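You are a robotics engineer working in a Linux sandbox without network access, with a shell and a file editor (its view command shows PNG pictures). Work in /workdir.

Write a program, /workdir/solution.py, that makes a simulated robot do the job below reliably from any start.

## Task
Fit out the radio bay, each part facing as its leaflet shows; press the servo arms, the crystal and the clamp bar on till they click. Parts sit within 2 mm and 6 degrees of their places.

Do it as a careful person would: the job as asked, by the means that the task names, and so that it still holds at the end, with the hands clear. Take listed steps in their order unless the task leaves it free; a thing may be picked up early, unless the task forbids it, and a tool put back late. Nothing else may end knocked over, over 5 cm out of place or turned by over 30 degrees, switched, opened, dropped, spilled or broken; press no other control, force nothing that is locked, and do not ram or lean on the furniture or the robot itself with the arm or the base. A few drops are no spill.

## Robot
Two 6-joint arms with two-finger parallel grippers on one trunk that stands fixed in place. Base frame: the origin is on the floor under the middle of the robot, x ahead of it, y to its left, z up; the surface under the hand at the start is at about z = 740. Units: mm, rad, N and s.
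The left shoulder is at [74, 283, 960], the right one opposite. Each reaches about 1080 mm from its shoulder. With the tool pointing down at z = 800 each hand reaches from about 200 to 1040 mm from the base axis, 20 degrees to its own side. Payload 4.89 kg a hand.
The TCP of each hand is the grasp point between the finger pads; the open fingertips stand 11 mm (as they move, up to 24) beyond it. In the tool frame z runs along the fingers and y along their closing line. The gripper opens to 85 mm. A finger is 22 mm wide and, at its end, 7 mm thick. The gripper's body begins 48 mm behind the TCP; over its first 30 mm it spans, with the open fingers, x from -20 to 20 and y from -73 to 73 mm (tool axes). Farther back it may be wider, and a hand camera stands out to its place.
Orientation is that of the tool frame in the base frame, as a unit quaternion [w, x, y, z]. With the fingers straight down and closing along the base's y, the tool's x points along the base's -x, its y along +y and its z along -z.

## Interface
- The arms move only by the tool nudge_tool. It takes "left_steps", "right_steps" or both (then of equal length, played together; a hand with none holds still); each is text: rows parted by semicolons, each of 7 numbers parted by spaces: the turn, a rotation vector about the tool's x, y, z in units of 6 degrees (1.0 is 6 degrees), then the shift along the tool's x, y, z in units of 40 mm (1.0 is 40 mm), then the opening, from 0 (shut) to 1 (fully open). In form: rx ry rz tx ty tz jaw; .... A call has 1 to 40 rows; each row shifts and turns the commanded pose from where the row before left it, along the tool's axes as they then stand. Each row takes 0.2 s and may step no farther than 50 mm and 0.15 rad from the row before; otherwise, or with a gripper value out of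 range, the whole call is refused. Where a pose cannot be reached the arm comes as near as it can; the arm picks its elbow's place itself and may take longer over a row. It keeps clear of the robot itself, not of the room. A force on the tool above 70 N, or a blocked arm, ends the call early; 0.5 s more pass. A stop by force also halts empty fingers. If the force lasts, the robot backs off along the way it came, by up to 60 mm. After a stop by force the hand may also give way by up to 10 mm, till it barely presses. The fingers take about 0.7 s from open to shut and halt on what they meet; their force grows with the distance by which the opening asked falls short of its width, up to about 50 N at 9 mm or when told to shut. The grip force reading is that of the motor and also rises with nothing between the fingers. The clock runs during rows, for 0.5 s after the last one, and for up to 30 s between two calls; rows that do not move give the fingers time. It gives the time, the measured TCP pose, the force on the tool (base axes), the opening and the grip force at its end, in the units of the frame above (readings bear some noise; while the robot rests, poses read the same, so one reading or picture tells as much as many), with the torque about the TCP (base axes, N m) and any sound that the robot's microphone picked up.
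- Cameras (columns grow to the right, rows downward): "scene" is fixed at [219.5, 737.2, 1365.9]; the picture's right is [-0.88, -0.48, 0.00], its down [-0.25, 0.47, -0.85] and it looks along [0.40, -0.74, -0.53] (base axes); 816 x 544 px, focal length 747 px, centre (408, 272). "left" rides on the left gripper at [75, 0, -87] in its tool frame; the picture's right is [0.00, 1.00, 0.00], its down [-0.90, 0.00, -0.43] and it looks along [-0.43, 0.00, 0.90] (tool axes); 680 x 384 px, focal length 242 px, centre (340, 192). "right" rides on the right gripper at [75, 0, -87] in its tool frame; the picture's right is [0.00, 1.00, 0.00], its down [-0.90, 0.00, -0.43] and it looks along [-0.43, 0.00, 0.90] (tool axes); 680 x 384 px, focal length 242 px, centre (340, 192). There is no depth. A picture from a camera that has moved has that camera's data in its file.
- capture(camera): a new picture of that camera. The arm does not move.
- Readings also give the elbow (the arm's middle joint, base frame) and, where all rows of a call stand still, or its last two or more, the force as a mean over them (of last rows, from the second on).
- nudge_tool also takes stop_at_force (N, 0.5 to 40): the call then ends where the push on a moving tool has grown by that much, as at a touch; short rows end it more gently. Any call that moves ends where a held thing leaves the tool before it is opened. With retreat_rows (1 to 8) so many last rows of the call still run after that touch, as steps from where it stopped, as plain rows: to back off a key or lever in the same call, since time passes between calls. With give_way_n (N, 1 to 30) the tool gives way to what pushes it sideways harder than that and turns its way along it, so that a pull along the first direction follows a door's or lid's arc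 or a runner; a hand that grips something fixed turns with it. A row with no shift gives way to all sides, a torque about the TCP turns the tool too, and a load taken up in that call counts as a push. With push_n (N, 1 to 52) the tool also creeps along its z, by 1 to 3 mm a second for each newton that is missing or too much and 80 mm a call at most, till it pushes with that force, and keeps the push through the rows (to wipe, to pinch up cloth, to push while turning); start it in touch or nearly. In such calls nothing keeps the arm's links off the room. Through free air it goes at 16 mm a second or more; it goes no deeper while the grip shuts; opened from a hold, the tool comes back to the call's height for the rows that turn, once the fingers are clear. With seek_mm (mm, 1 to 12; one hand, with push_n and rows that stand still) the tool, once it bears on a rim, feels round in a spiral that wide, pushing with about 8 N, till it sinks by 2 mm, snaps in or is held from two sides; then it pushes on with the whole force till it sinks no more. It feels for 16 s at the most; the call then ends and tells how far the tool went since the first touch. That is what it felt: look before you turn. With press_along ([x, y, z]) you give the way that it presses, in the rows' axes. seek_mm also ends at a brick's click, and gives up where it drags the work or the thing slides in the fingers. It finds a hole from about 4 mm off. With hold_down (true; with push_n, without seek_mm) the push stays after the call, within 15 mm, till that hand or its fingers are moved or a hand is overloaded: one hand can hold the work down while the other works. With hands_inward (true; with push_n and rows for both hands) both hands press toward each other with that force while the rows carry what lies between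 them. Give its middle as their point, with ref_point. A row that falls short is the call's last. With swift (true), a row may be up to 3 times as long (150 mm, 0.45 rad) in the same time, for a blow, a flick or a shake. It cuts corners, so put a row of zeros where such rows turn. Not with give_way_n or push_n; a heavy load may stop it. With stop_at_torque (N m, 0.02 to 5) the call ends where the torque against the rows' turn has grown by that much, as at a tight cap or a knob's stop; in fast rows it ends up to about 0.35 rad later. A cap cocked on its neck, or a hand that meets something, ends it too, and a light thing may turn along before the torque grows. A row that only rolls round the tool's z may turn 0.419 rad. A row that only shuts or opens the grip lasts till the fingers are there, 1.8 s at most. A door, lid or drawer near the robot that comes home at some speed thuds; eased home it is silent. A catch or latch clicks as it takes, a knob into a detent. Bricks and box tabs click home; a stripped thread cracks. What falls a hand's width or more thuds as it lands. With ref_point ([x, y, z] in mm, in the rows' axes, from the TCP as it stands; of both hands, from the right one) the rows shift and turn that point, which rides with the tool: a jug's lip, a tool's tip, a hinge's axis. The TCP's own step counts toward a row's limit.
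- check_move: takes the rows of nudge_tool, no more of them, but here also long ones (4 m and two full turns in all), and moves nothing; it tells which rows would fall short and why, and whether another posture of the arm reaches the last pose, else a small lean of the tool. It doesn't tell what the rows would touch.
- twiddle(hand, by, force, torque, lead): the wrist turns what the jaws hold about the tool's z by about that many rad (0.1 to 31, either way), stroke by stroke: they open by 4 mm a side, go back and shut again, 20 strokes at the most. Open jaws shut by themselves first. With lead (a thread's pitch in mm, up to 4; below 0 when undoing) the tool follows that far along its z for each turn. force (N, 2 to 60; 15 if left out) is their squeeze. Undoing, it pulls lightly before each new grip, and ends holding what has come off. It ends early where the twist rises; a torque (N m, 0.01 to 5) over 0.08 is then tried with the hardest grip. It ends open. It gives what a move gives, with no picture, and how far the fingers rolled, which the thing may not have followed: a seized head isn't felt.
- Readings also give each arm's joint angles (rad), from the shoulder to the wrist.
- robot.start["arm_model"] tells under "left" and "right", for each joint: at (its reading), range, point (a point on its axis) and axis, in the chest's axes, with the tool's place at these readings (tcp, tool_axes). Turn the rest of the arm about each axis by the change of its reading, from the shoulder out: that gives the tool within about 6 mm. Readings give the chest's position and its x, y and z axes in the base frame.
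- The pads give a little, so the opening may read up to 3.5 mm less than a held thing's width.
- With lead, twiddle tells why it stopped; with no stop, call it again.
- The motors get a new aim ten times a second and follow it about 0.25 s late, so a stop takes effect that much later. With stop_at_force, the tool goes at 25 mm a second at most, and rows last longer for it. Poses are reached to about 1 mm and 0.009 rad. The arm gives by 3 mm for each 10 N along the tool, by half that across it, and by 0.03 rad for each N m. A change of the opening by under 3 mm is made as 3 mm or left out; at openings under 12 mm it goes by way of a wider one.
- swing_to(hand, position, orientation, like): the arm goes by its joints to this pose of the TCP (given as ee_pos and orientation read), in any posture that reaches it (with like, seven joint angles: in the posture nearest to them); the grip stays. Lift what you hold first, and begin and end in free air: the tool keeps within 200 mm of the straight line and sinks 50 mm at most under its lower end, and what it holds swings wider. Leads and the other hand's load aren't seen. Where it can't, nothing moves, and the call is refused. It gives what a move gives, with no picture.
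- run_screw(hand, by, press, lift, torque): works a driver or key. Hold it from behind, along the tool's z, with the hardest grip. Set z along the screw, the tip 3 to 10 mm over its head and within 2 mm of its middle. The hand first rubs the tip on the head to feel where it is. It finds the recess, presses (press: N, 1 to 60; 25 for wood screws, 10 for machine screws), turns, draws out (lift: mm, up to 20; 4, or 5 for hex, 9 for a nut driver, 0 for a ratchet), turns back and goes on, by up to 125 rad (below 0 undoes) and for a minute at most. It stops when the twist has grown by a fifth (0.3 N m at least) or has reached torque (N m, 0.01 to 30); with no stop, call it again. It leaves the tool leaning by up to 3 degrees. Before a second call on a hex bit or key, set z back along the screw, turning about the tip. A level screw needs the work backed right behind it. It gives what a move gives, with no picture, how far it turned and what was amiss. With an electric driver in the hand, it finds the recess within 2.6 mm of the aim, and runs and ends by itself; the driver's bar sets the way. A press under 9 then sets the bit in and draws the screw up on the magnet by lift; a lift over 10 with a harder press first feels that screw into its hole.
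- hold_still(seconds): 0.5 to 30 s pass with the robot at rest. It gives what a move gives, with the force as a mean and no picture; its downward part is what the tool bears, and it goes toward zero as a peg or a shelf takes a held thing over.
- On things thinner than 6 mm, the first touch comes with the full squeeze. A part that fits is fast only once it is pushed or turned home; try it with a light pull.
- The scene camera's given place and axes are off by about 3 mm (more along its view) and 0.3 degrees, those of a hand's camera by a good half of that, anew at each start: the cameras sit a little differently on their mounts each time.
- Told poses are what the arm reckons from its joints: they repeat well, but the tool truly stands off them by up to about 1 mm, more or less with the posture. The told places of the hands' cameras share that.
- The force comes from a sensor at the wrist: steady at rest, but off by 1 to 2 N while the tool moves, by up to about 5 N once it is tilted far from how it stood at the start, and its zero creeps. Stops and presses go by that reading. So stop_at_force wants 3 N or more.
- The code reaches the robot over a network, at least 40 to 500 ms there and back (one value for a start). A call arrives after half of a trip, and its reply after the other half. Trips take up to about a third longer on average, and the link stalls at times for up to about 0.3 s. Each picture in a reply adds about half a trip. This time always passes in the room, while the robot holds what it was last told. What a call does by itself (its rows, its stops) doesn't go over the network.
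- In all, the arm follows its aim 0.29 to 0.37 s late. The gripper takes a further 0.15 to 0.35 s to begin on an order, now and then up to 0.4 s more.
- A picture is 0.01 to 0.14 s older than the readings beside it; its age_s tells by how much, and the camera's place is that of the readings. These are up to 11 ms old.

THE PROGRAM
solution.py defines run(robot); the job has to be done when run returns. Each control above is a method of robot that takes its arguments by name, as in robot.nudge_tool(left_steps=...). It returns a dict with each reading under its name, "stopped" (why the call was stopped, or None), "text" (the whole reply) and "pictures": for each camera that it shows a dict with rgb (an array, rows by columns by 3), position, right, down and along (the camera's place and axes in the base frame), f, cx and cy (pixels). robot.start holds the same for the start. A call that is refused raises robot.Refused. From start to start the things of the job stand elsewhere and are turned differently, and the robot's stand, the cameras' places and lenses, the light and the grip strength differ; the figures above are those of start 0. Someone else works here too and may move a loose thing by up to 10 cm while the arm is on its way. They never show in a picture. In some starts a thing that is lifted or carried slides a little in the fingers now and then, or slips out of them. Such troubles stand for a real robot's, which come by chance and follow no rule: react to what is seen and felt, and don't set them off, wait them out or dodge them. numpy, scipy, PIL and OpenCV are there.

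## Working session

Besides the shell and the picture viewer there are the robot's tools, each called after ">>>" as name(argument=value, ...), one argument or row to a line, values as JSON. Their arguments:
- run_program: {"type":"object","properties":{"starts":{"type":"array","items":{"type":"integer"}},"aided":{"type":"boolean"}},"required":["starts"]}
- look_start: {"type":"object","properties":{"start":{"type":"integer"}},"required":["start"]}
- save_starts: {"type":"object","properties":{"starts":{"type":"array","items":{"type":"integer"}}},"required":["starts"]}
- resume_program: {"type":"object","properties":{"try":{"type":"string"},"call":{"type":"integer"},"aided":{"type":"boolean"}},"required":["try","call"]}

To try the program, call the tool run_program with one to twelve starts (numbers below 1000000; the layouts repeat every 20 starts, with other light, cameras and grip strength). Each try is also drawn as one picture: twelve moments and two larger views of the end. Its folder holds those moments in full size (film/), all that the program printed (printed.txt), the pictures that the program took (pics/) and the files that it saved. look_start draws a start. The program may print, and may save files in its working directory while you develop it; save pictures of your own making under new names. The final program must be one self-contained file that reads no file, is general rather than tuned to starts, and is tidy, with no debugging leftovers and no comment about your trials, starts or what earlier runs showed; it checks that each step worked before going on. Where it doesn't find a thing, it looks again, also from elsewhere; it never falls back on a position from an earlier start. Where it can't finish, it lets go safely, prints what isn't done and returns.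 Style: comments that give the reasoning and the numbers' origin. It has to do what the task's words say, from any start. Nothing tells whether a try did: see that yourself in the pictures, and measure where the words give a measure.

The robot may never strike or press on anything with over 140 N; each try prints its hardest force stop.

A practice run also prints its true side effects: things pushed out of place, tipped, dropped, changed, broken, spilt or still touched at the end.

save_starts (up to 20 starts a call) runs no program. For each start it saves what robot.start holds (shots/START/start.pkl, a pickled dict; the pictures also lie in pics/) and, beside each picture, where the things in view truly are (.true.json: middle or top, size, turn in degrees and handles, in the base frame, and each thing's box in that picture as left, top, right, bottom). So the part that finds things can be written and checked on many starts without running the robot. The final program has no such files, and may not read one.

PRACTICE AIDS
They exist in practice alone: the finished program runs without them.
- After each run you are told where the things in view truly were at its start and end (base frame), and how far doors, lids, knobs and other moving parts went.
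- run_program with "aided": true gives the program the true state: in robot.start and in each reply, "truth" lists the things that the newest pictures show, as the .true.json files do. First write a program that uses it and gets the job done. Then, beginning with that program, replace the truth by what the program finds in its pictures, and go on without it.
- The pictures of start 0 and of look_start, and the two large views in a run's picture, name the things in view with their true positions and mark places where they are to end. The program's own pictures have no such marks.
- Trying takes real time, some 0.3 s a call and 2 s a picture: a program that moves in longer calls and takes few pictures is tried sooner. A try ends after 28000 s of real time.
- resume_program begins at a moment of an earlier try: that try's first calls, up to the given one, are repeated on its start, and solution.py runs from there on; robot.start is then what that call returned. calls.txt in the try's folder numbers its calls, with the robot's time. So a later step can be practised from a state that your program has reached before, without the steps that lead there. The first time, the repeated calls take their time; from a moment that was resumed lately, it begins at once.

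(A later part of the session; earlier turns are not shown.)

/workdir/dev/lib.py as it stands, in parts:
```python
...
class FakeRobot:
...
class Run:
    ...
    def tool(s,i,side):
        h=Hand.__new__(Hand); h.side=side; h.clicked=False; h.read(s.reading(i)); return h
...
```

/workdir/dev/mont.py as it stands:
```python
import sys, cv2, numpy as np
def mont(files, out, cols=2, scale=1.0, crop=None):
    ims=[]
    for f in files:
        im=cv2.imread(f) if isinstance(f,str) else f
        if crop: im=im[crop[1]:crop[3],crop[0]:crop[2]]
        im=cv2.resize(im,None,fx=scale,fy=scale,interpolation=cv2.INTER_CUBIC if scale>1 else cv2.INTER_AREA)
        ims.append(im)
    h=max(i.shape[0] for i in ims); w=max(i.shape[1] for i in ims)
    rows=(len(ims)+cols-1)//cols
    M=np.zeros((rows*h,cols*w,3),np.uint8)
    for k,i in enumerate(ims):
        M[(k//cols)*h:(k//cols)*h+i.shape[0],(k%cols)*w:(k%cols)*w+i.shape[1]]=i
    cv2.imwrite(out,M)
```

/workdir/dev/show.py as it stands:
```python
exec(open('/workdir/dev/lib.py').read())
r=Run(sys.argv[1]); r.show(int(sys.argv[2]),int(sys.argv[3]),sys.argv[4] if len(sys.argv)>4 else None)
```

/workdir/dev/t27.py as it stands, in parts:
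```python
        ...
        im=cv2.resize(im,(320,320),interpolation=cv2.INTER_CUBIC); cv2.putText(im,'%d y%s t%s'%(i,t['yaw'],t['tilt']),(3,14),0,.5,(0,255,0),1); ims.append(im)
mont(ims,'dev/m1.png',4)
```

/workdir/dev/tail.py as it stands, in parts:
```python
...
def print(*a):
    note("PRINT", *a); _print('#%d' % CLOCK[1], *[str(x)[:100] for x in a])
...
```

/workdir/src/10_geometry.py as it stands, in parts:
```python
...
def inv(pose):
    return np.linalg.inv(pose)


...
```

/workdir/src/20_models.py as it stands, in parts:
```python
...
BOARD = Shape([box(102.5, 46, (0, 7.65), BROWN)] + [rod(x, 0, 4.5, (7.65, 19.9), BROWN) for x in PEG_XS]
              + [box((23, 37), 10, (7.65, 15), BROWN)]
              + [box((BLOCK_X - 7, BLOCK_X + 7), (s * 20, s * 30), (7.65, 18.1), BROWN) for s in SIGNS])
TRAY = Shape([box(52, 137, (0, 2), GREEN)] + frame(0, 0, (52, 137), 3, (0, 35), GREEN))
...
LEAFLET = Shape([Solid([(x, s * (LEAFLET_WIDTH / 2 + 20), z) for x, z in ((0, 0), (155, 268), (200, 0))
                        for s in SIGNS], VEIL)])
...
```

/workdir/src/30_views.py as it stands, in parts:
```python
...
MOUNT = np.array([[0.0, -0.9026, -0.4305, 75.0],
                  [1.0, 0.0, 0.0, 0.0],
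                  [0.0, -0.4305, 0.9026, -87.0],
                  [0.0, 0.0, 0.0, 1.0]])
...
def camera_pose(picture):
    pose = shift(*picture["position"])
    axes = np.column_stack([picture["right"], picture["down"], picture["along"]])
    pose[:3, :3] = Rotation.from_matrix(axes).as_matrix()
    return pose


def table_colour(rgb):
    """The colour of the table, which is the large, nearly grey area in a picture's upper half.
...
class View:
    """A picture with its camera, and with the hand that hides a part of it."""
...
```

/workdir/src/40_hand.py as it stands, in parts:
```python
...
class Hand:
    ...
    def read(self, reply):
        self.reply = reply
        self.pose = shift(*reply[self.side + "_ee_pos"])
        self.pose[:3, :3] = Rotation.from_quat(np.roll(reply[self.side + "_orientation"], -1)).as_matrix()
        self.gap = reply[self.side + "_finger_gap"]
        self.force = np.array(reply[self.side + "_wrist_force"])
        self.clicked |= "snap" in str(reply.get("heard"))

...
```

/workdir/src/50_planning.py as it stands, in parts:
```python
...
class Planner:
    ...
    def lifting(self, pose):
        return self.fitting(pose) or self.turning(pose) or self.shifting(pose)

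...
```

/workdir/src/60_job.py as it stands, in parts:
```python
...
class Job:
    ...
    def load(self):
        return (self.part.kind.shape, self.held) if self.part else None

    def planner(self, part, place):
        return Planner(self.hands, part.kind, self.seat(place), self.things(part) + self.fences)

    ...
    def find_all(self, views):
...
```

```bash
cd /workdir; ls -la runs/018_*; df -h /workdir | tail -1; cut -c1-260 runs/018_start227/notes.txt | grep -E "DROP|PRINT|plan|HEARD|place" | head -150
```

```text
runs/018_start225:
total 132
drwxr-xr-x  4 agent agent  4096 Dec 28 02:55 .
drwxr-xr-x 64 agent agent  4096 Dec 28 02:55 ..
drwxr-xr-x  2 agent agent 20480 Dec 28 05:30 .link
drwxr-xr-x  2 agent agent 12288 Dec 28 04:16 pics
-rw-r--r--  1 agent agent   116 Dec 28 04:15 printed.txt
-rw-r--r--  1 agent agent 89762 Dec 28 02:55 solution.py

runs/018_start226:
total 104
drwxr-xr-x  4 agent agent  4096 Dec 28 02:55 .
drwxr-xr-x 64 agent agent  4096 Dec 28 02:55 ..
drwxr-xr-x  2 agent agent  4096 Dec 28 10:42 .link
drwxr-xr-x  2 agent agent  4096 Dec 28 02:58 pics
-rw-r--r--  1 agent agent     0 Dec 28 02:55 printed.txt
-rw-r--r--  1 agent agent 89762 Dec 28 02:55 solution.py

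runs/018_start227:
total 155400
drwxr-xr-x  4 agent agent      4096 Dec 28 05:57 .
drwxr-xr-x 64 agent agent      4096 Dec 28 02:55 ..
-rw-r--r--  1 agent agent     29608 Jan  1  1970 calls.txt
drwxr-xr-x  2 agent agent      4096 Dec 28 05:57 film
-rw-r--r--  1 agent agent   1545305 Jan  1  1970 film.png
-rw-r--r--  1 agent agent 156902599 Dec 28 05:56 log.pkl
-rw-r--r--  1 agent agent    187849 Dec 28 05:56 notes.txt
drwxr-xr-x  2 agent agent     36864 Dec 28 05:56 pics
-rw-r--r--  1 agent agent      1108 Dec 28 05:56 printed.txt
-rw-r--r--  1 agent agent    305621 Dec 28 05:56 snap.pkl
-rw-r--r--  1 agent agent     89762 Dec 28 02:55 solution.py

runs/018_start228:
total 132
drwxr-xr-x  4 agent agent  4096 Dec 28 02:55 .
drwxr-xr-x 64 agent agent  4096 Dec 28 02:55 ..
drwxr-xr-x  2 agent agent 20480 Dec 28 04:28 .link
drwxr-xr-x  2 agent agent 12288 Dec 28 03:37 pics
-rw-r--r--  1 agent agent   549 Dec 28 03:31 printed.txt
-rw-r--r--  1 agent agent 89762 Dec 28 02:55 solution.py

runs/018_start229:
total 132
drwxr-xr-x  4 agent agent  4096 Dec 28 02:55 .
drwxr-xr-x 64 agent agent  4096 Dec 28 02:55 ..
drwxr-xr-x  2 agent agent 20480 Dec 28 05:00 .link
drwxr-xr-x  2 agent agent 12288 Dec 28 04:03 pics
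-rw-r--r--  1 agent agent   293 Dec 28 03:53 printed.txt
-rw-r--r--  1 agent agent 89762 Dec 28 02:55 solution.py

runs/018_start230:
total 127772
drwxr-xr-x  4 agent agent      4096 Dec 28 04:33 .
drwxr-xr-x 64 agent agent      4096 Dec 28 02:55 ..
-rw-r--r--  1 agent agent     21059 Jan  1  1970 calls.txt
drwxr-xr-x  2 agent agent      4096 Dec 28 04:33 film
-rw-r--r--  1 agent agent   1460168 Jan  1  1970 film.png
-rw-r--r--  1 agent agent 128697273 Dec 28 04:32 log.pkl
-rw-r--r--  1 agent agent    268312 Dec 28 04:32 notes.txt
drwxr-xr-x  2 agent agent     20480 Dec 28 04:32 pics
-rw-r--r--  1 agent agent       708 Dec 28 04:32 printed.txt
-rw-r--r--  1 agent agent    246387 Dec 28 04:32 snap.pkl
-rw-r--r--  1 agent agent     89762 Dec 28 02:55 solution.py
/dev/vda        252G  5.4G   76G   7% /
#13 24s plan servo left True 32.00 [508.85 219.3  740.  ] [-0.  0. -1.] [0. 0. 0.]
#24 75s HEARD thud
#24 75s DROP servo [534.  198.2 887.5]
#40 100s plan servo left True 32.00 [827.36 256.27 740.  ] [-0. -0. -1.] [0. 0. 0.]
#60 174s place servo 0.67 True [ 0.1  -0.33 -0.09 -0.91  0.05 -0.12]
#60 174s plan servo left True 32.00 [860.57  97.18 740.  ] [-0.  0. -1.] [0. 0. 0.]
#70 198s DROP servo [808.6  20.8 887. ]
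#86 225s plan servo left False 65.80 [537.73 180.06 750.1 ] [-0.29  0.65 -0.71] [440. 140. 740.]
#99 303s plan servo left True 32.00 [440. 140. 740.] [ 0.  0. -1.] [0. 0. 0.]
#118 342s place servo 0.63 True [ 0.1   0.27 -0.11  0.96 -0.01  0.12]
#118 342s plan servo left False 44.20 [843.7  35.2 750.1] [ 0.  0. -1.] [417.82 116.23 750.1 ]
#125 370s PRINT Trouble with a servo: the fingers have missed the servo.
#139 395s plan servo left False 44.20 [843.11  34.46 750.1 ] [ 0.  0. -1.] [417.9 115.8 750.1]
#147 455s PRINT Trouble with a servo: the fingers have missed the servo.
#185 518s plan servo left False 52.00 [842.22  34.22 750.1 ] [ 0. -0. -1.] [417.91 115.73 750.1 ]
#198 593s plan servo left False 65.80 [417.91 115.73 750.1 ] [-0.69 -0.13 -0.71] [420. 120. 740.]
#210 636s plan servo right True 32.00 [420. 120. 740.] [ 0.  0. -1.] [0. 0. 0.]
#221 668s HEARD thud
#221 668s DROP servo [571.3  33.7 885.8]
#261 734s plan servo left False 65.80 [571.69  35.7  754.84] [-0.06  0.   -1.  ] [440. 120. 740.]
#273 801s plan servo right True 32.00 [440. 120. 740.] [ 0.  0. -1.] [0. 0. 0.]
#294 854s place servo 0.72 True [-0.   -0.31 -0.07 -0.91 -0.11  0.12]
#294 854s plan servo arm left True 23.40 [610.72 105.66 759.9 ] [-0.  0. -1.] [0. 0. 0.]
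#305 886s DROP servo arm [779.4   7.1 861.3]
#321 913s plan servo arm left False 0.00 [779.98  29.29 791.7 ] [ 0. -0. -1.] [70.  0.  0.]
#331 969s plan servo arm right False 49.60 [850.08  30.42 791.7 ] [-0.07  0.61 -0.79] [443.32 116.68 745.7 ]
#334 979s PRINT Trouble with a servo arm: the servo arm isn't where it was.
#371 1041s plan servo arm left False 0.00 [795.2   28.69 791.7 ] [ 0. -0. -1.] [70.  0.  0.]
#380 1090s plan servo arm right False 44.60 [865.02  28.68 791.7 ] [-0.07  0.61 -0.79] [443.32 116.68 745.7 ]
#383 1099s PRINT Trouble with a servo arm: the servo arm isn't where it was.
#420 1163s plan servo arm left False 0.00 [795.53  28.37 791.7 ] [ 0.  0. -1.] [60.62 35.    0.  ]
#429 1211s plan servo arm left False 49.60 [854.1   63.32 791.7 ] [ 0.09 -0.61 -0.79] [696.68 276.68 745.7 ]
#431 1215s PRINT Trouble with a servo arm: the servo arm isn't where it was.
#468 1279s plan servo arm left False 0.00 [795.61  28.92 791.7 ] [ 0.  0. -1.] [70.  0.  0.]
#478 1334s plan servo arm left False 49.60 [864.98  29.62 791.7 ] [ 0.08 -0.7  -0.71] [440.  115.3 745.7]
#480 1338s PRINT Trouble with a servo arm: the servo arm isn't where it was.
#480 1338s PRINT GAVE UP servo arm
#493 1362s plan servo arm left False 0.00 [795.16  28.84 791.7 ] [ 0. -0. -1.] [70.  0.  0.]
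#503 1414s plan servo arm left False 49.60 [866.1   29.62 791.7 ] [ 0.1  -0.7  -0.71] [440.  115.3 745.7]
#505 1418s PRINT Trouble with a servo arm: the servo arm isn't where it was.
#518 1443s plan servo arm left False 0.00 [795.13  28.46 791.7 ] [ 0. -0. -1.] [60.62 35.    0.  ]
#528 1498s plan servo arm left False 49.60 [856.12  63.22 791.7 ] [ 0.1  -0.61 -0.79] [696.68 276.68 745.7 ]
#530 1503s PRINT Trouble with a servo arm: the servo arm isn't where it was.
#567 1565s plan servo arm left False 0.00 [795.55  29.   791.7 ] [ 0. -0. -1.] [70.  0.  0.]
#577 1618s plan servo arm left False 49.60 [865.1   28.58 791.7 ] [ 0.11 -0.7  -0.71] [443.32 123.32 745.7 ]
#579 1624s PRINT Trouble with a servo arm: the servo arm isn't where it was.
#616 1687s plan servo arm left False 0.00 [795.48  28.69 791.7 ] [ 0.  0. -1.] [60.62 35.    0.  ]
#626 1740s plan servo arm left False 49.60 [854.81  63.92 791.7 ] [ 0.1  -0.61 -0.79] [696.68 276.68 745.7 ]
#628 1744s PRINT Trouble with a servo arm: the servo arm isn't where it was.
#665 1807s plan servo arm left False 0.00 [795.41  29.23 791.7 ] [ 0.  0. -1.] [70.  0.  0.]
#675 1859s plan servo arm left False 49.60 [864.4   30.12 791.7 ] [ 0.1  -0.7  -0.71] [440.  115.3 745.7]
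#677 1863s PRINT Trouble with a servo arm: the servo arm isn't where it was.
#677 1863s PRINT GAVE UP servo arm
#690 1888s plan servo arm right True 23.40 [610.78  70.88 759.9 ] [-0. -0. -1.] [0. 0. 0.]
#700 1923s HEARD thud
#700 1923s DROP servo arm [638.7  45.4 862.1]
#716 1949s plan servo arm right True 23.40 [638.75  45.92 747.65] [ 0.  0. -1.] [0. 0. 0.]
#736 2003s place servo arm 0.66 True [-0.17  0.03  0.03 -0.2  -0.01  0.06]
#741 2014s HEARD snap
#744 2017s place servo arm 0.65 True [-0.28  0.45  0.04 -0.23 -0.11  0.18]
#744 2017s plan receiver right True 42.00 [ 607.57 -149.32  740.  ] [ 0. -0. -1.] [0. 0. 0.]
#754 2037s DROP receiver [697.4 -34.3 866.1]
#770 2063s plan receiver left True 42.00 [691.92 -31.23 744.55] [ 0.26 -0.01 -0.97] [0. 0. 0.]
#789 2121s place receiver 0.67 True [ 0.05 -0.96 -0.07 -0.15  0.11  0.05]
#789 2121s plan crystal left False 20.20 [678.46  55.67 743.55] [-0. -0. -1.] [430.12 125.69 743.55]
#801 2148s plan crystal left False 25.20 [430.12 125.69 743.55] [-0.61  0.35 -0.71] [420. 120. 740.]
#813 2183s plan crystal left True 25.20 [420. 120. 740.] [ 0.  0. -1.] [0. 0. 0.]
#823 2205s DROP crystal [457.8 112.9 872.4]
#839 2233s plan crystal left True 25.20 [458.38 113.28 740.  ] [ 0. -0. -1.] [0. 0. 0.]
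#859 2283s place crystal 0.72 True [ 0.66 -0.32  0.03  0.01 -0.02  0.09]
#863 2290s HEARD snap
#866 2294s place crystal 0.79 True [ 0.14 -0.92  0.01  0.06 -0.05  0.72]
#866 2294s plan pack right True 40.40 [483.2   -6.47 740.  ] [-0.  0. -1.] [0. 0. 0.]
#877 2319s DROP pack [613.3  49.6 868.3]
#893 2345s plan pack left True 40.40 [680.09  40.81 740.  ] [ 0. -0. -1.] [0. 0. 0.]
#897 2365s plan pack left False 63.50 [693.65  36.77 754.5 ] [ 0.69 -0.14 -0.71] [440.   0. 740.]
#909 2398s plan pack left True 40.40 [440.   0. 740.] [ 0.  0. -1.] [0. 0. 0.]
#913 2408s plan pack right False 41.00 [453.48  -0.67 754.5 ] [ 0.  0. -1.] [440.03  14.5  754.2 ]
#926 2442s plan pack left False 63.50 [440.03  14.5  754.2 ] [ 0.    0.71 -0.71] [440.   0. 740.]
#939 2484s plan pack left True 40.40 [440.   0. 740.] [ 0.  0. -1.] [0. 0. 0.]
#943 2493s plan pack left False 63.50 [440.06  14.11 754.5 ] [ 0.    0.71 -0.71] [440.   0. 740.]
#945 2499s plan pack left True 40.40 [440.01  -0.95 740.  ] [ 0. -0. -1.] [0. 0. 0.]
#949 2509s plan pack left False 63.50 [440.08  14.16 754.5 ] [ 0.    0.71 -0.71] [440.   0. 740.]
#961 2543s plan pack left True 40.40 [440.   0. 740.] [ 0.  0. -1.] [0. 0. 0.]
#980 2577s place pack 0.90 True [-0.2   0.17  0.16  0.03 -0.04 -0.05]
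#980 2577s plan clamp bar left True 25.60 [610.36 -59.04 758.1 ] [-0. -0. -1.] [0. 0. 0.]
#990 2596s DROP clamp bar [663.2  -1.1 862.4]
#1006 2622s plan clamp bar left True 25.60 [673.05   7.08 745.03] [-0.21 -0.05 -0.98] [0. 0. 0.]
#1026 2674s place clamp bar 0.92 True [ 0.19  0.02 -0.04  1.15 -0.05 -0.04]
#1036 2691s place clamp bar 0.91 True [-0.15 -0.38 -0.02  1.55 -0.07 -0.17]
#1046 2707s place clamp bar 0.90 True [-0.14 -0.42  0.03  1.46 -0.08 -0.06]
#1046 2707s PRINT Trouble with a clamp bar: the clamp bar isn't home.
#1083 2768s plan clamp bar left True 25.60 [770.78 116.94 812.3 ] [ 0.  0. -1.] [0. 0. 0.]
#1087 2801s place clamp bar 0.92 True [ 0.08  0.58  0.03 -0.06  0.   -0.06]
#1095 2815s PRINT Trouble with a clamp bar: the left hand was stopped: stopped in row 2 (left hand): the force on the tool passed its limit at 70 N (the readings are from after the stop); the commanded pose is now the measured one.
#1133 2877s plan clamp bar left True 25.60 [770.21 117.66 812.3 ] [ 0.  0. -1.] [0. 0. 0.]
#1137 2908s place clamp bar 0.91 True [-0.49  0.21  0.05 -0.16  0.05 -0.01]
#1147 2925s place clamp bar 0.90 True [-0.37 -0.05 -0.01 -1.32  0.06  0.04]
#1157 2942s place clamp bar 0.92 True [-0.36  0.19  0.01 -1.66  0.1  -0.05]
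#1157 2942s plan clamp bar left True 25.60 [770.28 117.53 812.31] [-0.03  0.   -1.  ] [0. 0. 0.]
#1176 2969s place clamp bar 0.91 True [ 0.15  0.3  -0.05 -1.11  0.   -0.  ]
#1186 2986s place clamp bar 0.89 True [ 0.18  0.51 -0.03 -1.44  0.01 -0.01]
#1196 3003s place clamp bar 0.91 True [ 0.16  0.56  0.01 -1.51  0.03 -0.01]
#1196 3003s PRINT Trouble with a clamp bar: the clamp bar isn't home.
#1233 3065s plan clamp bar left True 25.60 [771.13 116.9  812.3 ] [ 0.  0. -1.] [0. 0. 0.]
#1237 3098s place clamp bar 0.90 True [ 0.15  0.76  0.01 -0.28 -0.01 -0.05]
#1247 3114s place clamp bar 0.91 True [ 0.17  0.45 -0.05 -1.36  0.02 -0.04]
#1257 3131s place clamp bar 0.88 True [ 0.2   0.38 -0.03 -1.6   0.03 -0.06]
#1257 3131s plan clamp bar left True 25.60 [770.42 116.67 812.27] [-0.03  0.   -1.  ] [0. 0. 0.]
#1276 3159s place clamp bar 0.89 True [ 0.12  0.23 -0.04 -1.15 -0.   -0.16]
#1286 3175s place clamp bar 0.88 True [ 0.16  0.51 -0.03 -1.72 -0.   -0.11]
#1296 3192s place clamp bar 0.90 True [ 0.21  0.5  -0.   -1.98  0.04 -0.07]
#1296 3192s PRINT Trouble with a clamp bar: the clamp bar isn't home.
#1296 3192s PRINT GAVE UP clamp bar
#1297 3197s PRINT Not done: servo arm, servo arm, clamp bar
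```

```bash
cd /workdir && for k in 225 226 228 229; do echo == $k; ls -la --time-style=full-iso runs/018_start$k/pics | tail -3; cat runs/018_start$k/printed.txt; done; free -m; nproc; ps -eo pid,etime,time,rss,cmd --sort=-rss | head -8; ls -d runs/016_start223/* | head; ls -la --time-style=full-iso runs/016_start22*/printed.txt runs/016_start22*/solution.py runs/015_start21*/printed.txt runs/015_start214/solution.py
```

```text
== 225
-rw-r--r-- 1 agent agent 296449 1970-01-01 00:00:00.000000000 +0000 406_right.png
-rw-r--r-- 1 agent agent    191 1970-01-01 00:00:00.000000000 +0000 408_right.json
-rw-r--r-- 1 agent agent 254537 1970-01-01 00:00:00.000000000 +0000 408_right.png
#169 Trouble with a servo: no servo is found.
#328 Trouble with a servo arm: the fingers have missed the servo arm.
== 226
-rw-r--r-- 1 agent agent 393119 1970-01-01 00:00:00.000000000 +0000 051_right.png
-rw-r--r-- 1 agent agent    195 1970-01-01 00:00:00.000000000 +0000 053_right.json
-rw-r--r-- 1 agent agent 400239 1970-01-01 00:00:00.000000000 +0000 053_right.png
== 228
-rw-r--r-- 1 agent agent 407983 1970-01-01 00:00:00.000000000 +0000 397_right.png
-rw-r--r-- 1 agent agent    194 1970-01-01 00:00:00.000000000 +0000 399_right.json
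-rw-r--r-- 1 agent agent 410764 1970-01-01 00:00:00.000000000 +0000 399_right.png
#110 Trouble with a servo: the right hand was stopped: stopped in row 2 (right hand): the force on the to
#130 Trouble with a servo: the right hand was stopped: stopped in row 2 (right hand): the force on the to
#174 Trouble with a servo: the right hand was stopped: stopped in row 1 (right hand): the force on the to
#218 Trouble with a servo: the right hand was stopped: stopped in row 1 (right hand): the force on the to
#262 Trouble with a servo: the right hand was stopped: stopped in row 2 (right hand): the force on the to
#263 GAVE UP servo
== 229
-rw-r--r-- 1 agent agent 378946 1970-01-01 00:00:00.000000000 +0000 392_right.png
-rw-r--r-- 1 agent agent    195 1970-01-01 00:00:00.000000000 +0000 394_right.json
-rw-r--r-- 1 agent agent 385078 1970-01-01 00:00:00.000000000 +0000 394_right.png
#117 Trouble with a servo: the servo isn't where it was.
#131 Trouble with a servo: no servo is found.
#172 Trouble with a servo: the servo isn't where it was.
#215 Trouble with a servo: the servo isn't where it was.
#258 Trouble with a servo: the servo isn't where it was.
#259 GAVE UP servo
               total        used        free      shared  buff/cache   available
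Mem:            3984         338        3691          13         157        3645
Swap:              0           0           0
2
  PID     ELAPSED     TIME   RSS CMD
    1    13:39:34 00:02:16 13612 /process_api --firecracker-init --addr 0.0.0.0:2024 --max-ws-buffer-size 32768 --block-local-connections --log-vsock-port 5002 --control-vsock-port 5001 --listen-vsock-port 2024 --tcp-readiness-only --auth-required
  445    13:39:29 00:00:00  5028 bash /dev/fd/3
 6271       00:00 00:00:00  3956 ps -eo pid,etime,time,rss,cmd --sort=-rss
 6272       00:00 00:00:00  3280 head -8
 6254       00:00 00:00:00  3256 bash /dev/fd/3
 6255       00:00 00:00:00  2960 bash /dev/fd/3
runs/016_start223/pics
runs/016_start223/printed.txt
runs/016_start223/solution.py
-rw-r--r-- 1 agent agent   176 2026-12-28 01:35:34.489022966 +0000 runs/015_start214/printed.txt
-rw-r--r-- 1 agent agent 81830 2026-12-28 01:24:11.369293361 +0000 runs/015_start214/solution.py
-rw-r--r-- 1 agent agent   188 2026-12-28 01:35:20.134600559 +0000 runs/015_start215/printed.txt
-rw-r--r-- 1 agent agent    89 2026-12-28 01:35:29.957919426 +0000 runs/015_start216/printed.txt
-rw-r--r-- 1 agent agent    34 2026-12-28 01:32:53.680218577 +0000 runs/015_start217/printed.txt
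-rw-r--r-- 1 agent agent   139 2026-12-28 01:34:16.701331648 +0000 runs/015_start218/printed.txt
-rw-r--r-- 1 agent agent    34 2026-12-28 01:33:31.894526220 +0000 runs/015_start219/printed.txt
-rw-r--r-- 1 agent agent   598 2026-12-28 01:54:06.980883151 +0000 runs/016_start220/printed.txt
-rw-r--r-- 1 agent agent 83274 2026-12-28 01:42:22.936535251 +0000 runs/016_start220/solution.py
-rw-r--r-- 1 agent agent   712 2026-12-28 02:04:53.752328619 +0000 runs/016_start221/printed.txt
-rw-r--r-- 1 agent agent 83274 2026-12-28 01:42:22.526018917 +0000 runs/016_start221/solution.py
-rw-r--r-- 1 agent agent   492 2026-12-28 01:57:37.240892020 +0000 runs/016_start222/printed.txt
-rw-r--r-- 1 agent agent 83274 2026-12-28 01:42:22.850086429 +0000 runs/016_start222/solution.py
-rw-r--r-- 1 agent agent    46 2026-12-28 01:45:32.390830929 +0000 runs/016_start223/printed.txt
-rw-r--r-- 1 agent agent 83274 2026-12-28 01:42:22.291925650 +0000 runs/016_start223/solution.py
```

```bash
cd /workdir && cat > dev/t29.py <<'EOF'
# replays a survey from a run's pics folder (no log) and times the planning
import faulthandler,sys; faulthandler.dump_traceback_later(int(sys.argv[3]),exit=True)
exec(open('/workdir/dev/lib.py').read())
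def picview(f,white):
    p=json.load(open(f[:-3]+'json')); p['rgb']=cv2.imread(f)[:,:,::-1]; side=f[:-4].split('_')[-1]
    white.setdefault(side,table_colour(p['rgb'])); tool=camera_pose(p)@inv(MOUNT); v=View(p,tool@MOUNT,white[side],tool,85); v.rgb=p['rgb']; return v
d=glob.glob('/workdir/runs/*'+sys.argv[1])[-1]; a,b=map(int,sys.argv[2].split('-')); W={}
F=[f for f in sorted(glob.glob(d+'/pics/*.png')) if 'scene' not in f and f[-12:-9]!='000' and '/000_' not in f]
for f in F[:6]: picview(f,W)
V=[picview(f,W) for f in F if a<=int(f.split('/')[-1].split('_')[0])<=b]
j=Job(FakeRobot(0)); t0=time.time(); j.find_all(V); print('found',time.time()-t0,[(p.kind.name,p.pose[:3,3].round(),p.pose[2,:3].round(2)) for p in j.loose],flush=True)
pickle.dump(dict(bay=j.bay,fix=[({id(LEAFLET):'LEAFLET',id(TRAY):'TRAY',id(BOARD):'BOARD'}[id(s)],p) for s,p in j.fixtures],fence=[p for s,p in j.fences[1:]],loose=[(p.kind.name,p.pose) for p in j.loose]),open('/tmp/w_%s.pkl'%sys.argv[1],'wb'))
for p in j.loose:
    if p.kind is servo:
        t0=time.time(); m=j.planner(p,j.places[0]).lifting(p.pose); print(p.pose[:3,3],m and (m.final,m.gap),time.time()-t0,flush=True)
EOF
export OMP_NUM_THREADS=1 OPENBLAS_NUM_THREADS=1; timeout 500 python dev/t29.py start226 39-53 400 2>&1 | tail -30 | cut -c1-900
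```

```text
found 123.30210661888123 [('servo arm', array([566., 240., 760.]), array([-0.,  0.,  1.])), ('servo arm', array([567., 204., 760.]), array([-0.,  0.,  1.])), ('servo arm', array([568., 170., 760.]), array([-0.,  0.,  1.])), ('clamp bar', array([573.,  76., 758.]), array([-0.,  0.,  1.])), ('servo', array([528., 373., 740.]), array([0., 0., 1.])), ('servo', array([661., 315., 740.]), array([-0., -0.,  1.])), ('servo', array([710., 112., 791.]), array([ 0.96, -0.27,  0.07])), ('receiver', array([ 670., -121.,  740.]), array([-0.,  0.,  1.])), ('pack', array([432.,   9., 740.]), array([-0., -0.,  1.])), ('crystal', array([655., 450., 744.]), array([-1.,  0., -0.]))]
Timeout (0:06:40)!
Thread 0x00007f22dc4bf780 (most recent call first):
  File "/workdir/src/10_geometry.py", line 38 in apply
  File "/workdir/src/50_planning.py", line 24 in moved
  File "/workdir/src/50_planning.py", line 95 in <genexpr>
  File "/workdir/src/50_planning.py", line 95 in best_grasp
  File "/workdir/src/50_planning.py", line 137 in fitting
  File "/workdir/src/50_planning.py", line 176 in shifting
  File "/workdir/src/50_planning.py", line 121 in lifting
  File "/workdir/dev/t29.py", line 15 in <module>
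```

```bash
cd /workdir && python - <<'EOF'
import glob,re
for f in sorted(glob.glob('runs/01[2-8]*/notes.txt')):
    kind=None; out=[]; last=0
    for l in open(f):
        if ' plan ' in l: kind=l.split(' plan ')[1].split(' left')[0].split(' right')[0]; last=0
        if ' held ' in l:
            m=re.findall(r'\[([^\]]*)\]',l)
            try: z=float(m[1].split()[2])
            except: continue
            if z-last>1.6: out.append('%s %s slid %.1f'%(l.split()[0],kind,z)); last=z
        if 'left the tool' in l or 'has slipped' in l: out.append('%s %s SLIP'%(l.split()[0],kind))
    print(f[5:17],'; '.join(out))
EOF
python dev/show.py start227 118 126 servo | cut -c1-200 | grep -v trial; python dev/show.py start227 1003 1012 bar | cut -c1-200| grep -v trial;python dev/show.py start227 1026 1036 bar | cut -c1-200| grep -v trial
```

```text
012_start202 
012_start203 
012_start204 
012_start205 
012_start206 
012_start207 
012_start208 
012_start209 
012_start210 
014_start204 
014_start207 #43 servo slid 2.5; #282 pack slid 2.5
014_start211 
014_start212 #103 servo slid 5.4
014_start213 
015_start214 
015_start215 #24 servo slid 8.5; #29 servo SLIP; #77 servo slid 2.9
015_start216 #161 receiver slid 4.1
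015_start217 #163 receiver slid 3.9
015_start218 #87 servo slid 2.9; #186 receiver slid 1.8; #245 pack slid 1.8
015_start219 
016_start220 #51 servo slid 2.6
016_start221 
016_start222 
017_start224 
018_start227 
018_start230 
118 look l true [770.0, -37.0, 779.0] yaw 90.0 tilt 0 intool [-0.82 -0.84 79.91]
       #118 342s bay [0.76] [-0.12  0.69  0.    0.    0.   -0.08]
       #118 342s place servo 0.63 True [ 0.1   0.27 -0.11  0.96 -0.01  0.12]
       #118 342s plan servo left False 44.20 [843.7  35.2 750.1] [ 0.  0. -1.] [417.82 116.23 750.1 ]
119 l rows 15 {} -> [860.5  46.5 857.8] F [-0.4 -0.1  0. ] gap 44.8 
120 look l true [866.0, 39.0, 750.0] yaw -152.0 tilt 90 intool [ -8.15   4.03 107.82]
       #120 348s propped []
       #120 348s sight servo [0.63 0.36 0.61 0.00] [-0.   -0.07 -0.24  0.28  0.    0.  ]
121 l rows 4 {'stop_at_': 8} -> [860.2  46.8 812.3] F [0.  0.2 0.1] gap 44.8 
122 look l true [866.0, 39.0, 750.0] yaw -152.0 tilt 90 intool [-8.57  4.33 62.32]
       #122 355s propped [[[862.    45.56 757.64] [-0.95  0.15 -0.28] 0.22] [[862.01  45.53 757.75] [-0.95  0.15 -0.28] 0.21]]
       #122 355s sight servo [0.65 0.37 0.64 0.12] [-0.   -0.13  0.05  0.1   0.   -0.  ]
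123 l rows 4 {'stop_at_': 6} -> [860.7  47.7 777.3] F [-0.2  0.6  0.2] gap 44.8 
124 l rows 1 {} -> [860.7  47.6 777.5] F [-0.2  0.7  0.2] gap 40.0 
125 l rows 1 {} -> [860.7  47.7 777.5] F [-0.1  0.5 -0.1] gap 46.4 
       #125 370s PRINT Trouble with a servo: the fingers have missed the servo.
1003 r rows 9 {} -> [ 730.2 -170.1  984.7] F [0.5 0.7 1.2] gap 84.8 
1004 look r true [673.0, 7.0, 749.0] yaw 49.0 tilt 171 intool [ 57.55 176.99 235.7 ]
1005 r rows 10 {} -> [ 559.6 -115.5 1000.2] F [-1.4  1.2 -2.1] gap 84.8 
1006 look r true [673.0, 7.0, 749.0] yaw 49.0 tilt 171 intool [ 50.67 121.76 271.25]
       #1006 2622s propped [[[769.97  20.48 781.45] [-0.  0.  1.] 0.44]]
       #1006 2622s propped []
       #1006 2622s propped []
       #1006 2622s propped []
       #1006 2622s propped [[[ 698.32 -362.03  757.5 ] [0. 0. 1.] 0.51] [[ 704.62 -362.01  757.5 ] [-0.  0.  1.] 0.43]]
       #1006 2622s propped []
       #1006 2622s propped [[[673.86   7.29 748.84] [-0.18  0.12  0.98] 0.63] [[673.89   7.26 748.82] [-0.16  0.12  0.98] 0.63] [[673.55   5.96 750.93] [-0.96  0.12 -0.26] 0.49]
       #1006 2622s survey [[clamp bar [673.00 7.00 745.00] [0.00 0.00 1.00]]]
       #1006 2622s plan clamp bar left True 25.60 [673.05   7.08 745.03] [-0.21 -0.05 -0.98] [0. 0. 0.]
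1007 r rows 11 {} -> [ 450.8 -450.1 1050.4] F [0.4 0.6 0.8] gap 84.8 
1008 l rows 16 {} -> [698.2  13.1 863.7] F [ 0.5  1.  -0.2] gap 25.2 
1009 look l true [673.0, 7.0, 749.0] yaw 49.0 tilt 171 intool [  1.03  -0.46 117.59]
       #1009 2646s sight clamp bar [0.79 0.31] [-1.43 -0.44 -0.2   0.01 -0.01 -0.06]
1010 l rows 4 {'stop_at_': 8} -> [685.7   8.4 805.9] F [ 0.4  1.1 -0.2] gap 25.2 
1011 look l true [673.0, 7.0, 749.0] yaw 49.0 tilt 171 intool [ 1.74  0.87 58.28]
       #1011 2650s sight clamp bar [0.80 0.30] [-0.    0.07 -0.01  0.02 -0.01 -0.11]
1026 look l true [770.0, 117.0, 816.0] yaw 90.0 tilt 180 intool [ 1.5  -0.4  49.88]
       #1026 2674s bay [0.65] [-0.32  0.16  0.    0.    0.    0.04]
       #1026 2674s place clamp bar 0.92 True [ 0.19  0.02 -0.04  1.15 -0.05 -0.04]
1027 l rows 1 {} -> [770.8 117.2 866. ] F [ 0.   0.6 -0.4] gap 0.0 
1028 l rows 3 {'stop_at_': 6} -> [769.4 117.6 850. ] F [-0.4  0.3  0.2] gap 0.0 
1029 l rows 3 {'stop_at_': 5} -> [769.4 117.1 843.7] F [-0.9  1.   3.6] gap 0.0 
1030 l rows 4 {'push_n': 20} -> [769.4 117.1 843.6] F [-4.6  2.4 19.1] gap 0.0 
       #1030 2682s pushed 20 [-4.6  2.4 19.1] 843.60 False
1031 l rows 4 {'push_n': 30} -> [769.4 117.1 843.5] F [-7.1  3.  29. ] gap 0.0 
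       #1031 2684s pushed 30 [-7.1  3.  29. ] 843.50 False
1032 l rows 4 {'push_n': 40} -> [769.4 117.1 843.5] F [-9.8  4.3 40.4] gap 0.0 
       #1032 2686s pushed 40 [-9.8  4.3 40.4] 843.50 False
1033 l rows 4 {'push_n': 52} -> [769.4 117.1 843.4] F [-12.5   5.1  51.9] gap 0.0 
       #1033 2687s pushed 52 [-12.5   5.1  51.9] 843.40 False
1034 l rows 4 {} -> [768.8 117.4 870.5] F [-0.3  0.8 -0.5] gap 0.0 
1035 l rows 1 {} -> [768.9 117.4 870.5] F [-0.4  0.7 -0.3] gap 60.4 
```

```bash
cd /workdir && cut -c1-200 runs/018_start230/notes.txt | grep -E "DROP|PRINT|plan servo arm|plan clamp|plan pack" | cut -c1-150 | head -70
```

```text
#24 89s DROP servo [576.6 117.6 886.1]
#70 224s DROP servo [702.1  99.1 886.7]
#142 465s DROP servo [495.5  45.2 886.7]
#202 654s plan servo arm left True 23.40 [541.03  93.42 759.9 ] [ 0.  0. -1.] [0. 0. 0.]
#212 678s DROP servo arm [655.5  46.6 862.3]
#228 708s plan servo arm left False 0.00 [650.38  29.34 793.98] [ 0. -0. -1.] [-70.   0.   0.]
#238 762s plan servo arm left False 49.60 [580.86  30.29 793.98] [ 0.08 -0.69 -0.72] [380.   -4.7 745.7]
#240 766s PRINT Trouble with a servo arm: the servo arm isn't where it was.
#277 839s plan servo arm left True 23.40 [544.89  58.92 759.9 ] [-0. -0. -1.] [0. 0. 0.]
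#305 924s plan servo arm left True 23.40 [548.6   23.95 759.9 ] [-0. -0. -1.] [0. 0. 0.]
#315 946s DROP servo arm [675.4  68.2 861.4]
#331 976s plan servo arm left False 0.00 [595.14  86.51 745.7 ] [ 0. -0. -1.] [ 10.   -17.32   0.  ]
#341 1033s plan servo arm left False 21.40 [606.84  69.7  745.7 ] [-0. -0. -1.] [375.99   2.45 745.7 ]
#343 1038s plan servo arm left False 0.00 [595.06  85.46 745.7 ] [ 0.  0. -1.] [ 10.   -17.32   0.  ]
#352 1063s plan servo arm left False 16.40 [604.52  69.07 745.7 ] [-0.  0. -1.] [375.97   2.42 745.7 ]
#354 1069s plan servo arm left False 16.40 [597.67  81.17 745.7 ] [-0.  0. -1.] [375.73   1.97 745.7 ]
#366 1099s plan servo arm left False 49.60 [375.73   1.97 745.7 ] [-0.72  0.33 -0.62] [380.   0. 740.]
#373 1121s PRINT Trouble with a servo arm: the fingers have missed the servo arm.
#411 1193s plan servo arm right False 49.60 [357.69  -3.49 745.7 ] [-0.39  0.69 -0.62] [380.   0. 740.]
#418 1248s PRINT Trouble with a servo arm: the fingers have missed the servo arm.
#456 1320s plan servo arm left False 49.60 [340.55  -0.84 745.7 ] [-0.04  0.61 -0.79] [380.   0. 740.]
#458 1356s plan servo arm right False 49.60 [339.28  -3.01 745.7 ] [-0.25  0.75 -0.62] [380.   0. 740.]
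#466 1386s PRINT Trouble with a servo arm: the fingers have missed the servo arm.
#504 1459s plan servo arm left False 21.40 [331.25  12.24 745.7 ] [ 0.  0. -1.] [379.     4.59 745.7 ]
#516 1519s plan servo arm right False 49.60 [379.     4.59 745.7 ] [-0.17  0.77 -0.62] [380.   0. 740.]
#524 1546s PRINT Trouble with a servo arm: the fingers have missed the servo arm.
#525 1548s PRINT GAVE UP servo arm
#538 1574s plan servo arm left False 21.40 [368.57  18.7  745.7 ] [ 0. -0. -1.] [378.91   4.57 745.7 ]
#542 1612s PRINT Trouble with a servo arm: the servo arm isn't where it was.
#556 1640s PRINT Trouble with a servo arm: no servo arm is found.
#593 1740s PRINT Trouble with a servo arm: no servo arm is found.
#630 1839s PRINT Trouble with a servo arm: no servo arm is found.
#667 1938s PRINT Trouble with a servo arm: no servo arm is found.
#667 1938s PRINT GAVE UP servo arm
#690 2032s DROP receiver [ 612.4 -117.8  866. ]
#760 2209s DROP crystal [ 651.9 -118.2  871.7]
#809 2342s plan pack right True 40.40 [ 722.59 -300.95  740.  ] [ 0. -0. -1.] [0. 0. 0.]
#819 2371s DROP pack [ 694.4 -112.9  867.3]
#835 2400s plan pack right True 40.40 [ 728.11 -175.66  740.  ] [-0.  0. -1.] [0. 0. 0.]
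#840 2425s plan pack right False 41.00 [ 715.15 -174.97  754.5 ] [ 0. -0. -1.] [ 668.57 -248.92  754.2 ]
#852 2460s plan pack right False 63.50 [ 668.57 -248.92  754.2 ] [-0.49 -0.38 -0.79] [ 660. -240.  740.]
#864 2497s plan pack right True 40.40 [ 660. -240.  740.] [ 0.  0. -1.] [0. 0. 0.]
#868 2507s plan pack right False 63.50 [ 649.57 -249.78  754.5 ] [-0.5  -0.5  -0.71] [ 640. -240.  740.]
#880 2546s plan pack right True 40.40 [ 640. -240.  740.] [ 0.  0. -1.] [0. 0. 0.]
#899 2584s plan clamp bar right True 25.60 [558.14 -70.36 758.1 ] [ 0.  0. -1.] [0. 0. 0.]
#909 2605s DROP clamp bar [687.9 -74.3 861.8]
#925 2634s plan clamp bar right True 25.60 [687.73 -74.53 812.3 ] [-0. -0. -1.] [0. 0. 0.]
#938 2676s PRINT Not done: servo arm, servo arm
```

```bash
cd /workdir && python dev/show.py start207 203 216 crystal | cut -c1-170 | grep -v -E "trial|propped"; echo; python dev/show.py start212 280 292 crystal | cut -c1-170 | grep -v -E "trial|propped"; echo;  python dev/show.py start212 36 42 servo | cut -c1-170 | grep -v -E "trial|propped"; echo; python dev/show.py start215 19 30 servo | cut -c1-170 | grep -v -E "trial|propped"; echo; python dev/show.py start215 90 96 servo | cut -c1-170 | grep -v -E "trial|propped"; echo; python dev/show.py start218 55 61 servo | cut -c1-170 | grep -v -E "trial|propped"
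```

```text
203 l rows 6 {} -> [419.9 232.3 858.9] F [-1.3 -0.3  2. ] gap 23.2 
       #203 384s plan crystal left True 25.20 [420. 120. 740.] [ 0.  0. -1.] [0. 0. 0.]
204 l rows 35 {} -> [420.  120.1 860.2] F [ 0.9 -0.5  1.3] gap 26.4 
205 look l true [420.0, 121.0, 751.0] yaw 90.0 tilt 0 intool [ -1.36   0.16 109.2 ]
       #205 392s sight crystal [0.67 0.63] [-1.55  0.62 -0.    0.    0.    5.05]
206 l rows 4 {'stop_at_': 8} -> [420.6 120.9 812.8] F [0.5 0.5 1.2] gap 26.4 
207 look l true [420.0, 121.0, 751.0] yaw 90.0 tilt 0 intool [-0.23  0.5  61.8 ]
       #207 395s sight crystal [0.70 0.67] [ 0.12 -0.21 -0.    0.    0.    0.57]
208 l rows 4 {'stop_at_': 6} -> [420.7 121.6 776.9] F [ 0.4 -0.1  1. ] gap 26.4 
209 l rows 1 {} -> [420.7 121.6 777. ] F [ 0.2 -0.4  1.5] gap 13.9 
210 look l true [421.0, 121.0, 752.0] yaw 93.0 tilt 0 intool [ 0.56 -0.31 25.  ]
       #210 399s held [0.50] [-0.07  0.14  0.01] [ 0.01 -0.05  0.  ]
211 l rows 4 {} -> [420.5 121.5 792. ] F [ 0.2 -0.3  1. ] gap 13.9 
212 l rows 13 {} -> [600.4  88.1 872.6] F [ 0.  -0.1  1.5] gap 0.0  7 (left hand): the held thing left the tool; the commanded pose is now the measured one
       #212 403s HEARD thud
       #212 403s PRINT Trouble with a crystal: the left hand was stopped: stopped in row 7 (left hand): the held thing left the tool; the commanded pose is now the measur
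213 l rows 1 {} -> [600.4  88.1 872.1] F [0.  0.1 1.5] gap 22.9 
214 l rows 3 {} -> [600.5  88.2 901.6] F [ 1.2 -0.2  1.6] gap 22.9 
215 l rows 18 {} -> [469.9 239.5 986.2] F [ 0.4 -0.4  0.5] gap 85.2 

280 r rows 8 {} -> [400.3  -4.3 929.7] F [ 0.7 -0.5  0.8] gap 84.7 
281 look r true [506.0, 131.0, 751.0] yaw -99.0 tilt 90 intool [-105.97  135.45  178.43]
       #281 532s survey [[clamp bar [478.00 -1.00 758.00] [0.00 0.00 1.00]] [pack [499.00 -86.00 740.00] [0.00 0.00 1.00]] [crystal [501.00 120.00 751.00] [-1.00 -0.00 -0
       #281 532s plan crystal left False 25.20 [501.16 119.99 751.2 ] [-0.27 -0.65 -0.71] [620. 160. 740.]
282 r rows 14 {} -> [ 448.9 -450.1 1049.5] F [ 0.  -0.2 -0.4] gap 84.7 
283 l rows 14 {} -> [544.8 224.1 858.7] F [-2.   2.2  3.4] gap 25.5 
284 look l true [506.0, 131.0, 751.0] yaw -99.0 tilt 90 intool [ -4.99  -0.29 147.47]
       #284 557s sight crystal [0.69 0.39] [ 0.   -0.18  1.11  0.06 -0.   -0.  ]
285 l rows 5 {'stop_at_': 8} -> [521.9 168.4 796.5] F [-1.9  2.3  3.4] gap 25.5 
286 look l true [506.0, 131.0, 751.0] yaw -99.0 tilt 90 intool [-3.58  0.05 60.9 ]
       #286 562s sight crystal [0.72 0.41] [ 0.    0.37 -0.28  1.67 -0.    0.  ]
287 l rows 4 {'stop_at_': 6} -> [512.5 145.2 772.4] F [-1.5  2.2  3.9] gap 25.5 
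288 l rows 1 {} -> [512.5 145.3 772.5] F [-1.8  2.4  4.3] gap 13.6 
289 l rows 4 {} -> [512.1 145.4 786.7] F [-1.1  2.1  2.6] gap 13.6 
290 l rows 21 {} -> [535.3 144.9 868. ] F [-0.6  1.   1.4] gap 0.0  9 (left hand): the held thing left the tool; the commanded pose is now the measured one
       #290 569s PRINT Trouble with a crystal: the left hand was stopped: stopped in row 9 (left hand): the held thing left the tool; the commanded pose is now the measur
291 l rows 1 {} -> [535.4 144.8 867.8] F [-0.9  1.1  1.4] gap 22.9 

36 look r true [556.0, 220.0, 762.0] yaw 83.0 tilt 0 intool [-0.53  1.47 64.99]
       #36 70s sight servo [0.80 0.27] [-0.11  0.16 -0.    0.    0.   -0.07]
37 r rows 4 {'stop_at_': 6} -> [555.6 219.2 791.7] F [-0.1  0.5  0.1] gap 31.7 
38 r rows 1 {} -> [555.6 219.2 791.8] F [-0.1  0.3  0.1] gap 20.0 
39 look r true [556.0, 219.0, 762.0] yaw 83.0 tilt 0 intool [-0.54 -0.14 29.8 ]
       #39 74s held [0.76] [-0.11  0.04  0.07] [ 0.    0.07 -0.06]
40 r rows 4 {} -> [555.5 219.3 806.2] F [-0.1 -0.1 -1.4] gap 20.0 
41 r rows 14 {} -> [588.9  75.7 887. ] F [ 0.2  0.2 -0.4] gap 0.0  6 (right hand): the held thing left the tool; the commanded pose is now the measured one
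       #41 78s PRINT Trouble with a servo: the right hand was stopped: stopped in row 6 (right hand): the held thing left the tool; the commanded pose is now the measured

19 l rows 4 {'stop_at_': 6} -> [574.5 313.1 791.7] F [ 0.1 -0.4  0.2] gap 32.0 
20 l rows 1 {} -> [574.5 313.1 791.8] F [ 0.4 -0.2  0.3] gap 20.0 
21 look l true [574.0, 313.0, 762.0] yaw -103.0 tilt 0 intool [ 0.47 -0.21 29.8 ]
       #21 65s held [0.76] [-0.09  0.14  0.02] [ 0.04 -0.11 -0.07]
22 l rows 4 {} -> [574.  313.  806.2] F [ 0.7 -0.3 -0.7] gap 20.0 
23 l rows 12 {} -> [656.9  35.4 886.4] F [ 1.   0.6 -0.1] gap 17.6 
24 look l true [657.0, 35.0, 849.0] yaw -92.0 tilt 7 intool [-0.04 -0.47 37.4 ]
       #24 70s held [0.46 0.48 0.49 0.51] [-0.08  0.41  8.5 ] [ 0.09 -0.03 -0.08]
       #24 70s bay [0.80] [ 0.25  0.09  0.    0.   -0.    0.13]
25 l rows 3 {'stop_at_': 6} -> [657.   35.4 848.8] F [ 0.6 -0.3  0.2] gap 17.6 
26 look l true [657.0, 35.0, 811.0] yaw -92.0 tilt 7 intool [ 0.06 -0.55 37.8 ]
       #26 74s held [0.17 0.46 0.46 0.47] [-0.04  0.49  8.43] [ 0.12  0.12 -0.12]
       #26 74s bay [0.81] [ 0.1   0.13  0.    0.    0.   -0.06]
27 l rows 3 {'stop_at_': 6} -> [657.   35.4 845.5] F [ 0.7 -0.6  0.5] gap 17.6 
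28 l rows 11 {'stop_at_': 10, 'give_way': 2} -> [657.   35.4 841. ] F [ 0.5 -1.5  1.4] gap 14.7  5 (left hand): the force on the tool changed by as much as was asked; the
29 look l true [657.0, 36.0, 802.0] yaw -93.0 tilt 1 intool [ 0.17  0.52 39.  ]
       #29 78s PRINT Trouble with a servo: the servo has slipped.

90 look l true [419.0, 289.0, 762.0] yaw -62.0 tilt 0 intool [ 0.22  0.2  64.1 ]
       #90 209s sight servo [0.79 0.28] [ 0.15 -0.29 -0.   -0.    0.   -0.14]
91 l rows 4 {'stop_at_': 6} -> [418.9 288.7 790.7] F [0.3 0.  0.3] gap 31.7 
92 l rows 1 {} -> [418.9 288.7 790.7] F [0.3 0.4 0.9] gap 20.0 
93 look l true [419.0, 289.0, 762.0] yaw -61.0 tilt 0 intool [-0.16  0.17 28.7 ]
       #93 214s held [0.73] [0.05 0.11 0.02] [ 0.01 -0.2   0.02]
94 l rows 4 {} -> [418.8 288.7 806.1] F [ 0.1 -0.8 -0.3] gap 20.0 
95 l rows 15 {} -> [440.6 256.6 885.7] F [-0.4 -0.7  0.5] gap 0.0  4 (left hand): the held thing left the tool; the commanded pose is now the measured one
       #95 217s PRINT Trouble with a servo: the left hand was stopped: stopped in row 4 (left hand): the held thing left the tool; the commanded pose is now the measured 

55 l rows 3 {'stop_at_': 8} -> [541.5 331.2 826.5] F [-0.2 -0.3  0.4] gap 32.1 
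56 look l true [541.0, 332.0, 762.0] yaw 84.0 tilt 0 intool [ 0.2   0.89 64.5 ]
       #56 144s sight servo [0.78 0.29] [ 0.06  0.09 -0.    0.    0.    0.13]
57 l rows 4 {'stop_at_': 6} -> [541.4 331.8 791.9] F [-0.4  0.6  0.7] gap 32.1 
58 l rows 1 {} -> [541.4 331.9 792. ] F [-0.5  0.9  0.9] gap 20.1 
59 look l true [541.0, 332.0, 762.0] yaw 84.0 tilt 0 intool [ 0.4  -0.06 30.  ]
       #59 149s held [0.70] [ 0.01 -0.02  0.04] [-0.   -0.49 -0.01]
60 l rows 4 {} -> [541.2 331.7 808.5] F [0.1 0.8 1.2] gap 0.0  4 (left hand): the held thing left the tool; the commanded pose is now the measured one
       #60 153s PRINT Trouble with a servo: the left hand was stopped: stopped in row 4 (left hand): the held thing left the tool; the commanded pose is now the measured 
```

```bash
cd /workdir && ls runs/018_start228/pics | grep png | tr '\n' ' ' | cut -c1-900; echo; ls runs/018_start229/pics | grep png | tr '\n' ' ' | cut -c1-900; cat > dev/pp.py <<'EOF'
# pictures from a run's pics folder: python dev/pp.py [full] startK n n ...
exec(open('/workdir/dev/lib.py').read())
ims=[]; full=False
for a in sys.argv[1:]:
    if a=='full': full=True
    elif a.startswith('s'): d=sorted(glob.glob('/workdir/runs/*'+a))[-1]
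    else:
        f=[f for f in sorted(glob.glob(d+'/pics/*.png')) if int(f.split('/')[-1].split('_')[0])<=int(a)][-1]; im=cv2.imread(f)
        if not full: im=cv2.resize(im[110:300,245:435],(340,340),interpolation=cv2.INTER_CUBIC)
        cv2.putText(im,f.split('/')[-1],(3,14),0,.5,(0,255,0),1); ims.append(im)
mont(ims,'dev/m1.png',2 if full else 4)
EOF
```

```text
000_left.png 000_right.png 000_scene.png 003_left.png 006_left.png 008_left.png 012_right.png 015_right.png 017_right.png 020_right.png 022_right.png 026_right.png 036_right.png 038_right.png 041_right.png 045_left.png 047_left.png 050_left.png 054_right.png 057_right.png 060_right.png 064_right.png 066_right.png 070_right.png 074_right.png 078_left.png 080_left.png 084_left.png 093_left.png 095_left.png 098_left.png 101_right.png 103_right.png 106_right.png 109_right.png 111_right.png 114_right.png 118_right.png 120_right.png 123_right.png 128_right.png 130_right.png 133_right.png 138_right.png 140_right.png 142_right.png 145_left.png 147_left.png 150_left.png 154_right.png 156_right.png 161_right.png 163_right.png 165_right.png 167_right.png 169_right.png 172_right.png 174_right.png 176_right.png 178_right.png 181_left.png 183_left.png 186_left.png 188_left.png 190_left.png 192_left.pn

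000_left.png 000_right.png 000_scene.png 004_left.png 006_left.png 009_left.png 013_right.png 015_right.png 018_right.png 022_left.png 025_left.png 029_left.png 039_left.png 042_left.png 044_left.png 048_right.png 051_right.png 053_right.png 057_left.png 060_left.png 063_left.png 067_left.png 069_left.png 073_left.png 077_left.png 080_left.png 082_left.png 085_left.png 095_left.png 097_left.png 099_left.png 103_right.png 105_right.png 107_right.png 111_left.png 113_left.png 116_left.png 120_left.png 122_left.png 126_left.png 130_left.png 134_right.png 136_right.png 139_right.png 141_right.png 143_right.png 147_right.png 149_right.png 151_right.png 154_left.png 157_left.png 159_left.png 162_left.png 164_left.png 166_left.png 168_left.png 170_left.png 172_left.png 174_left.png 177_left.png 179_left.png 182_right.png 184_right.png 186_right.png 188_right.png 190_right.png 193_right.png 195_
```

```bash
cd /workdir && python dev/pp.py full start228 95 106 109 111 start229 97 111 113 116
```

```text
(no output)
```

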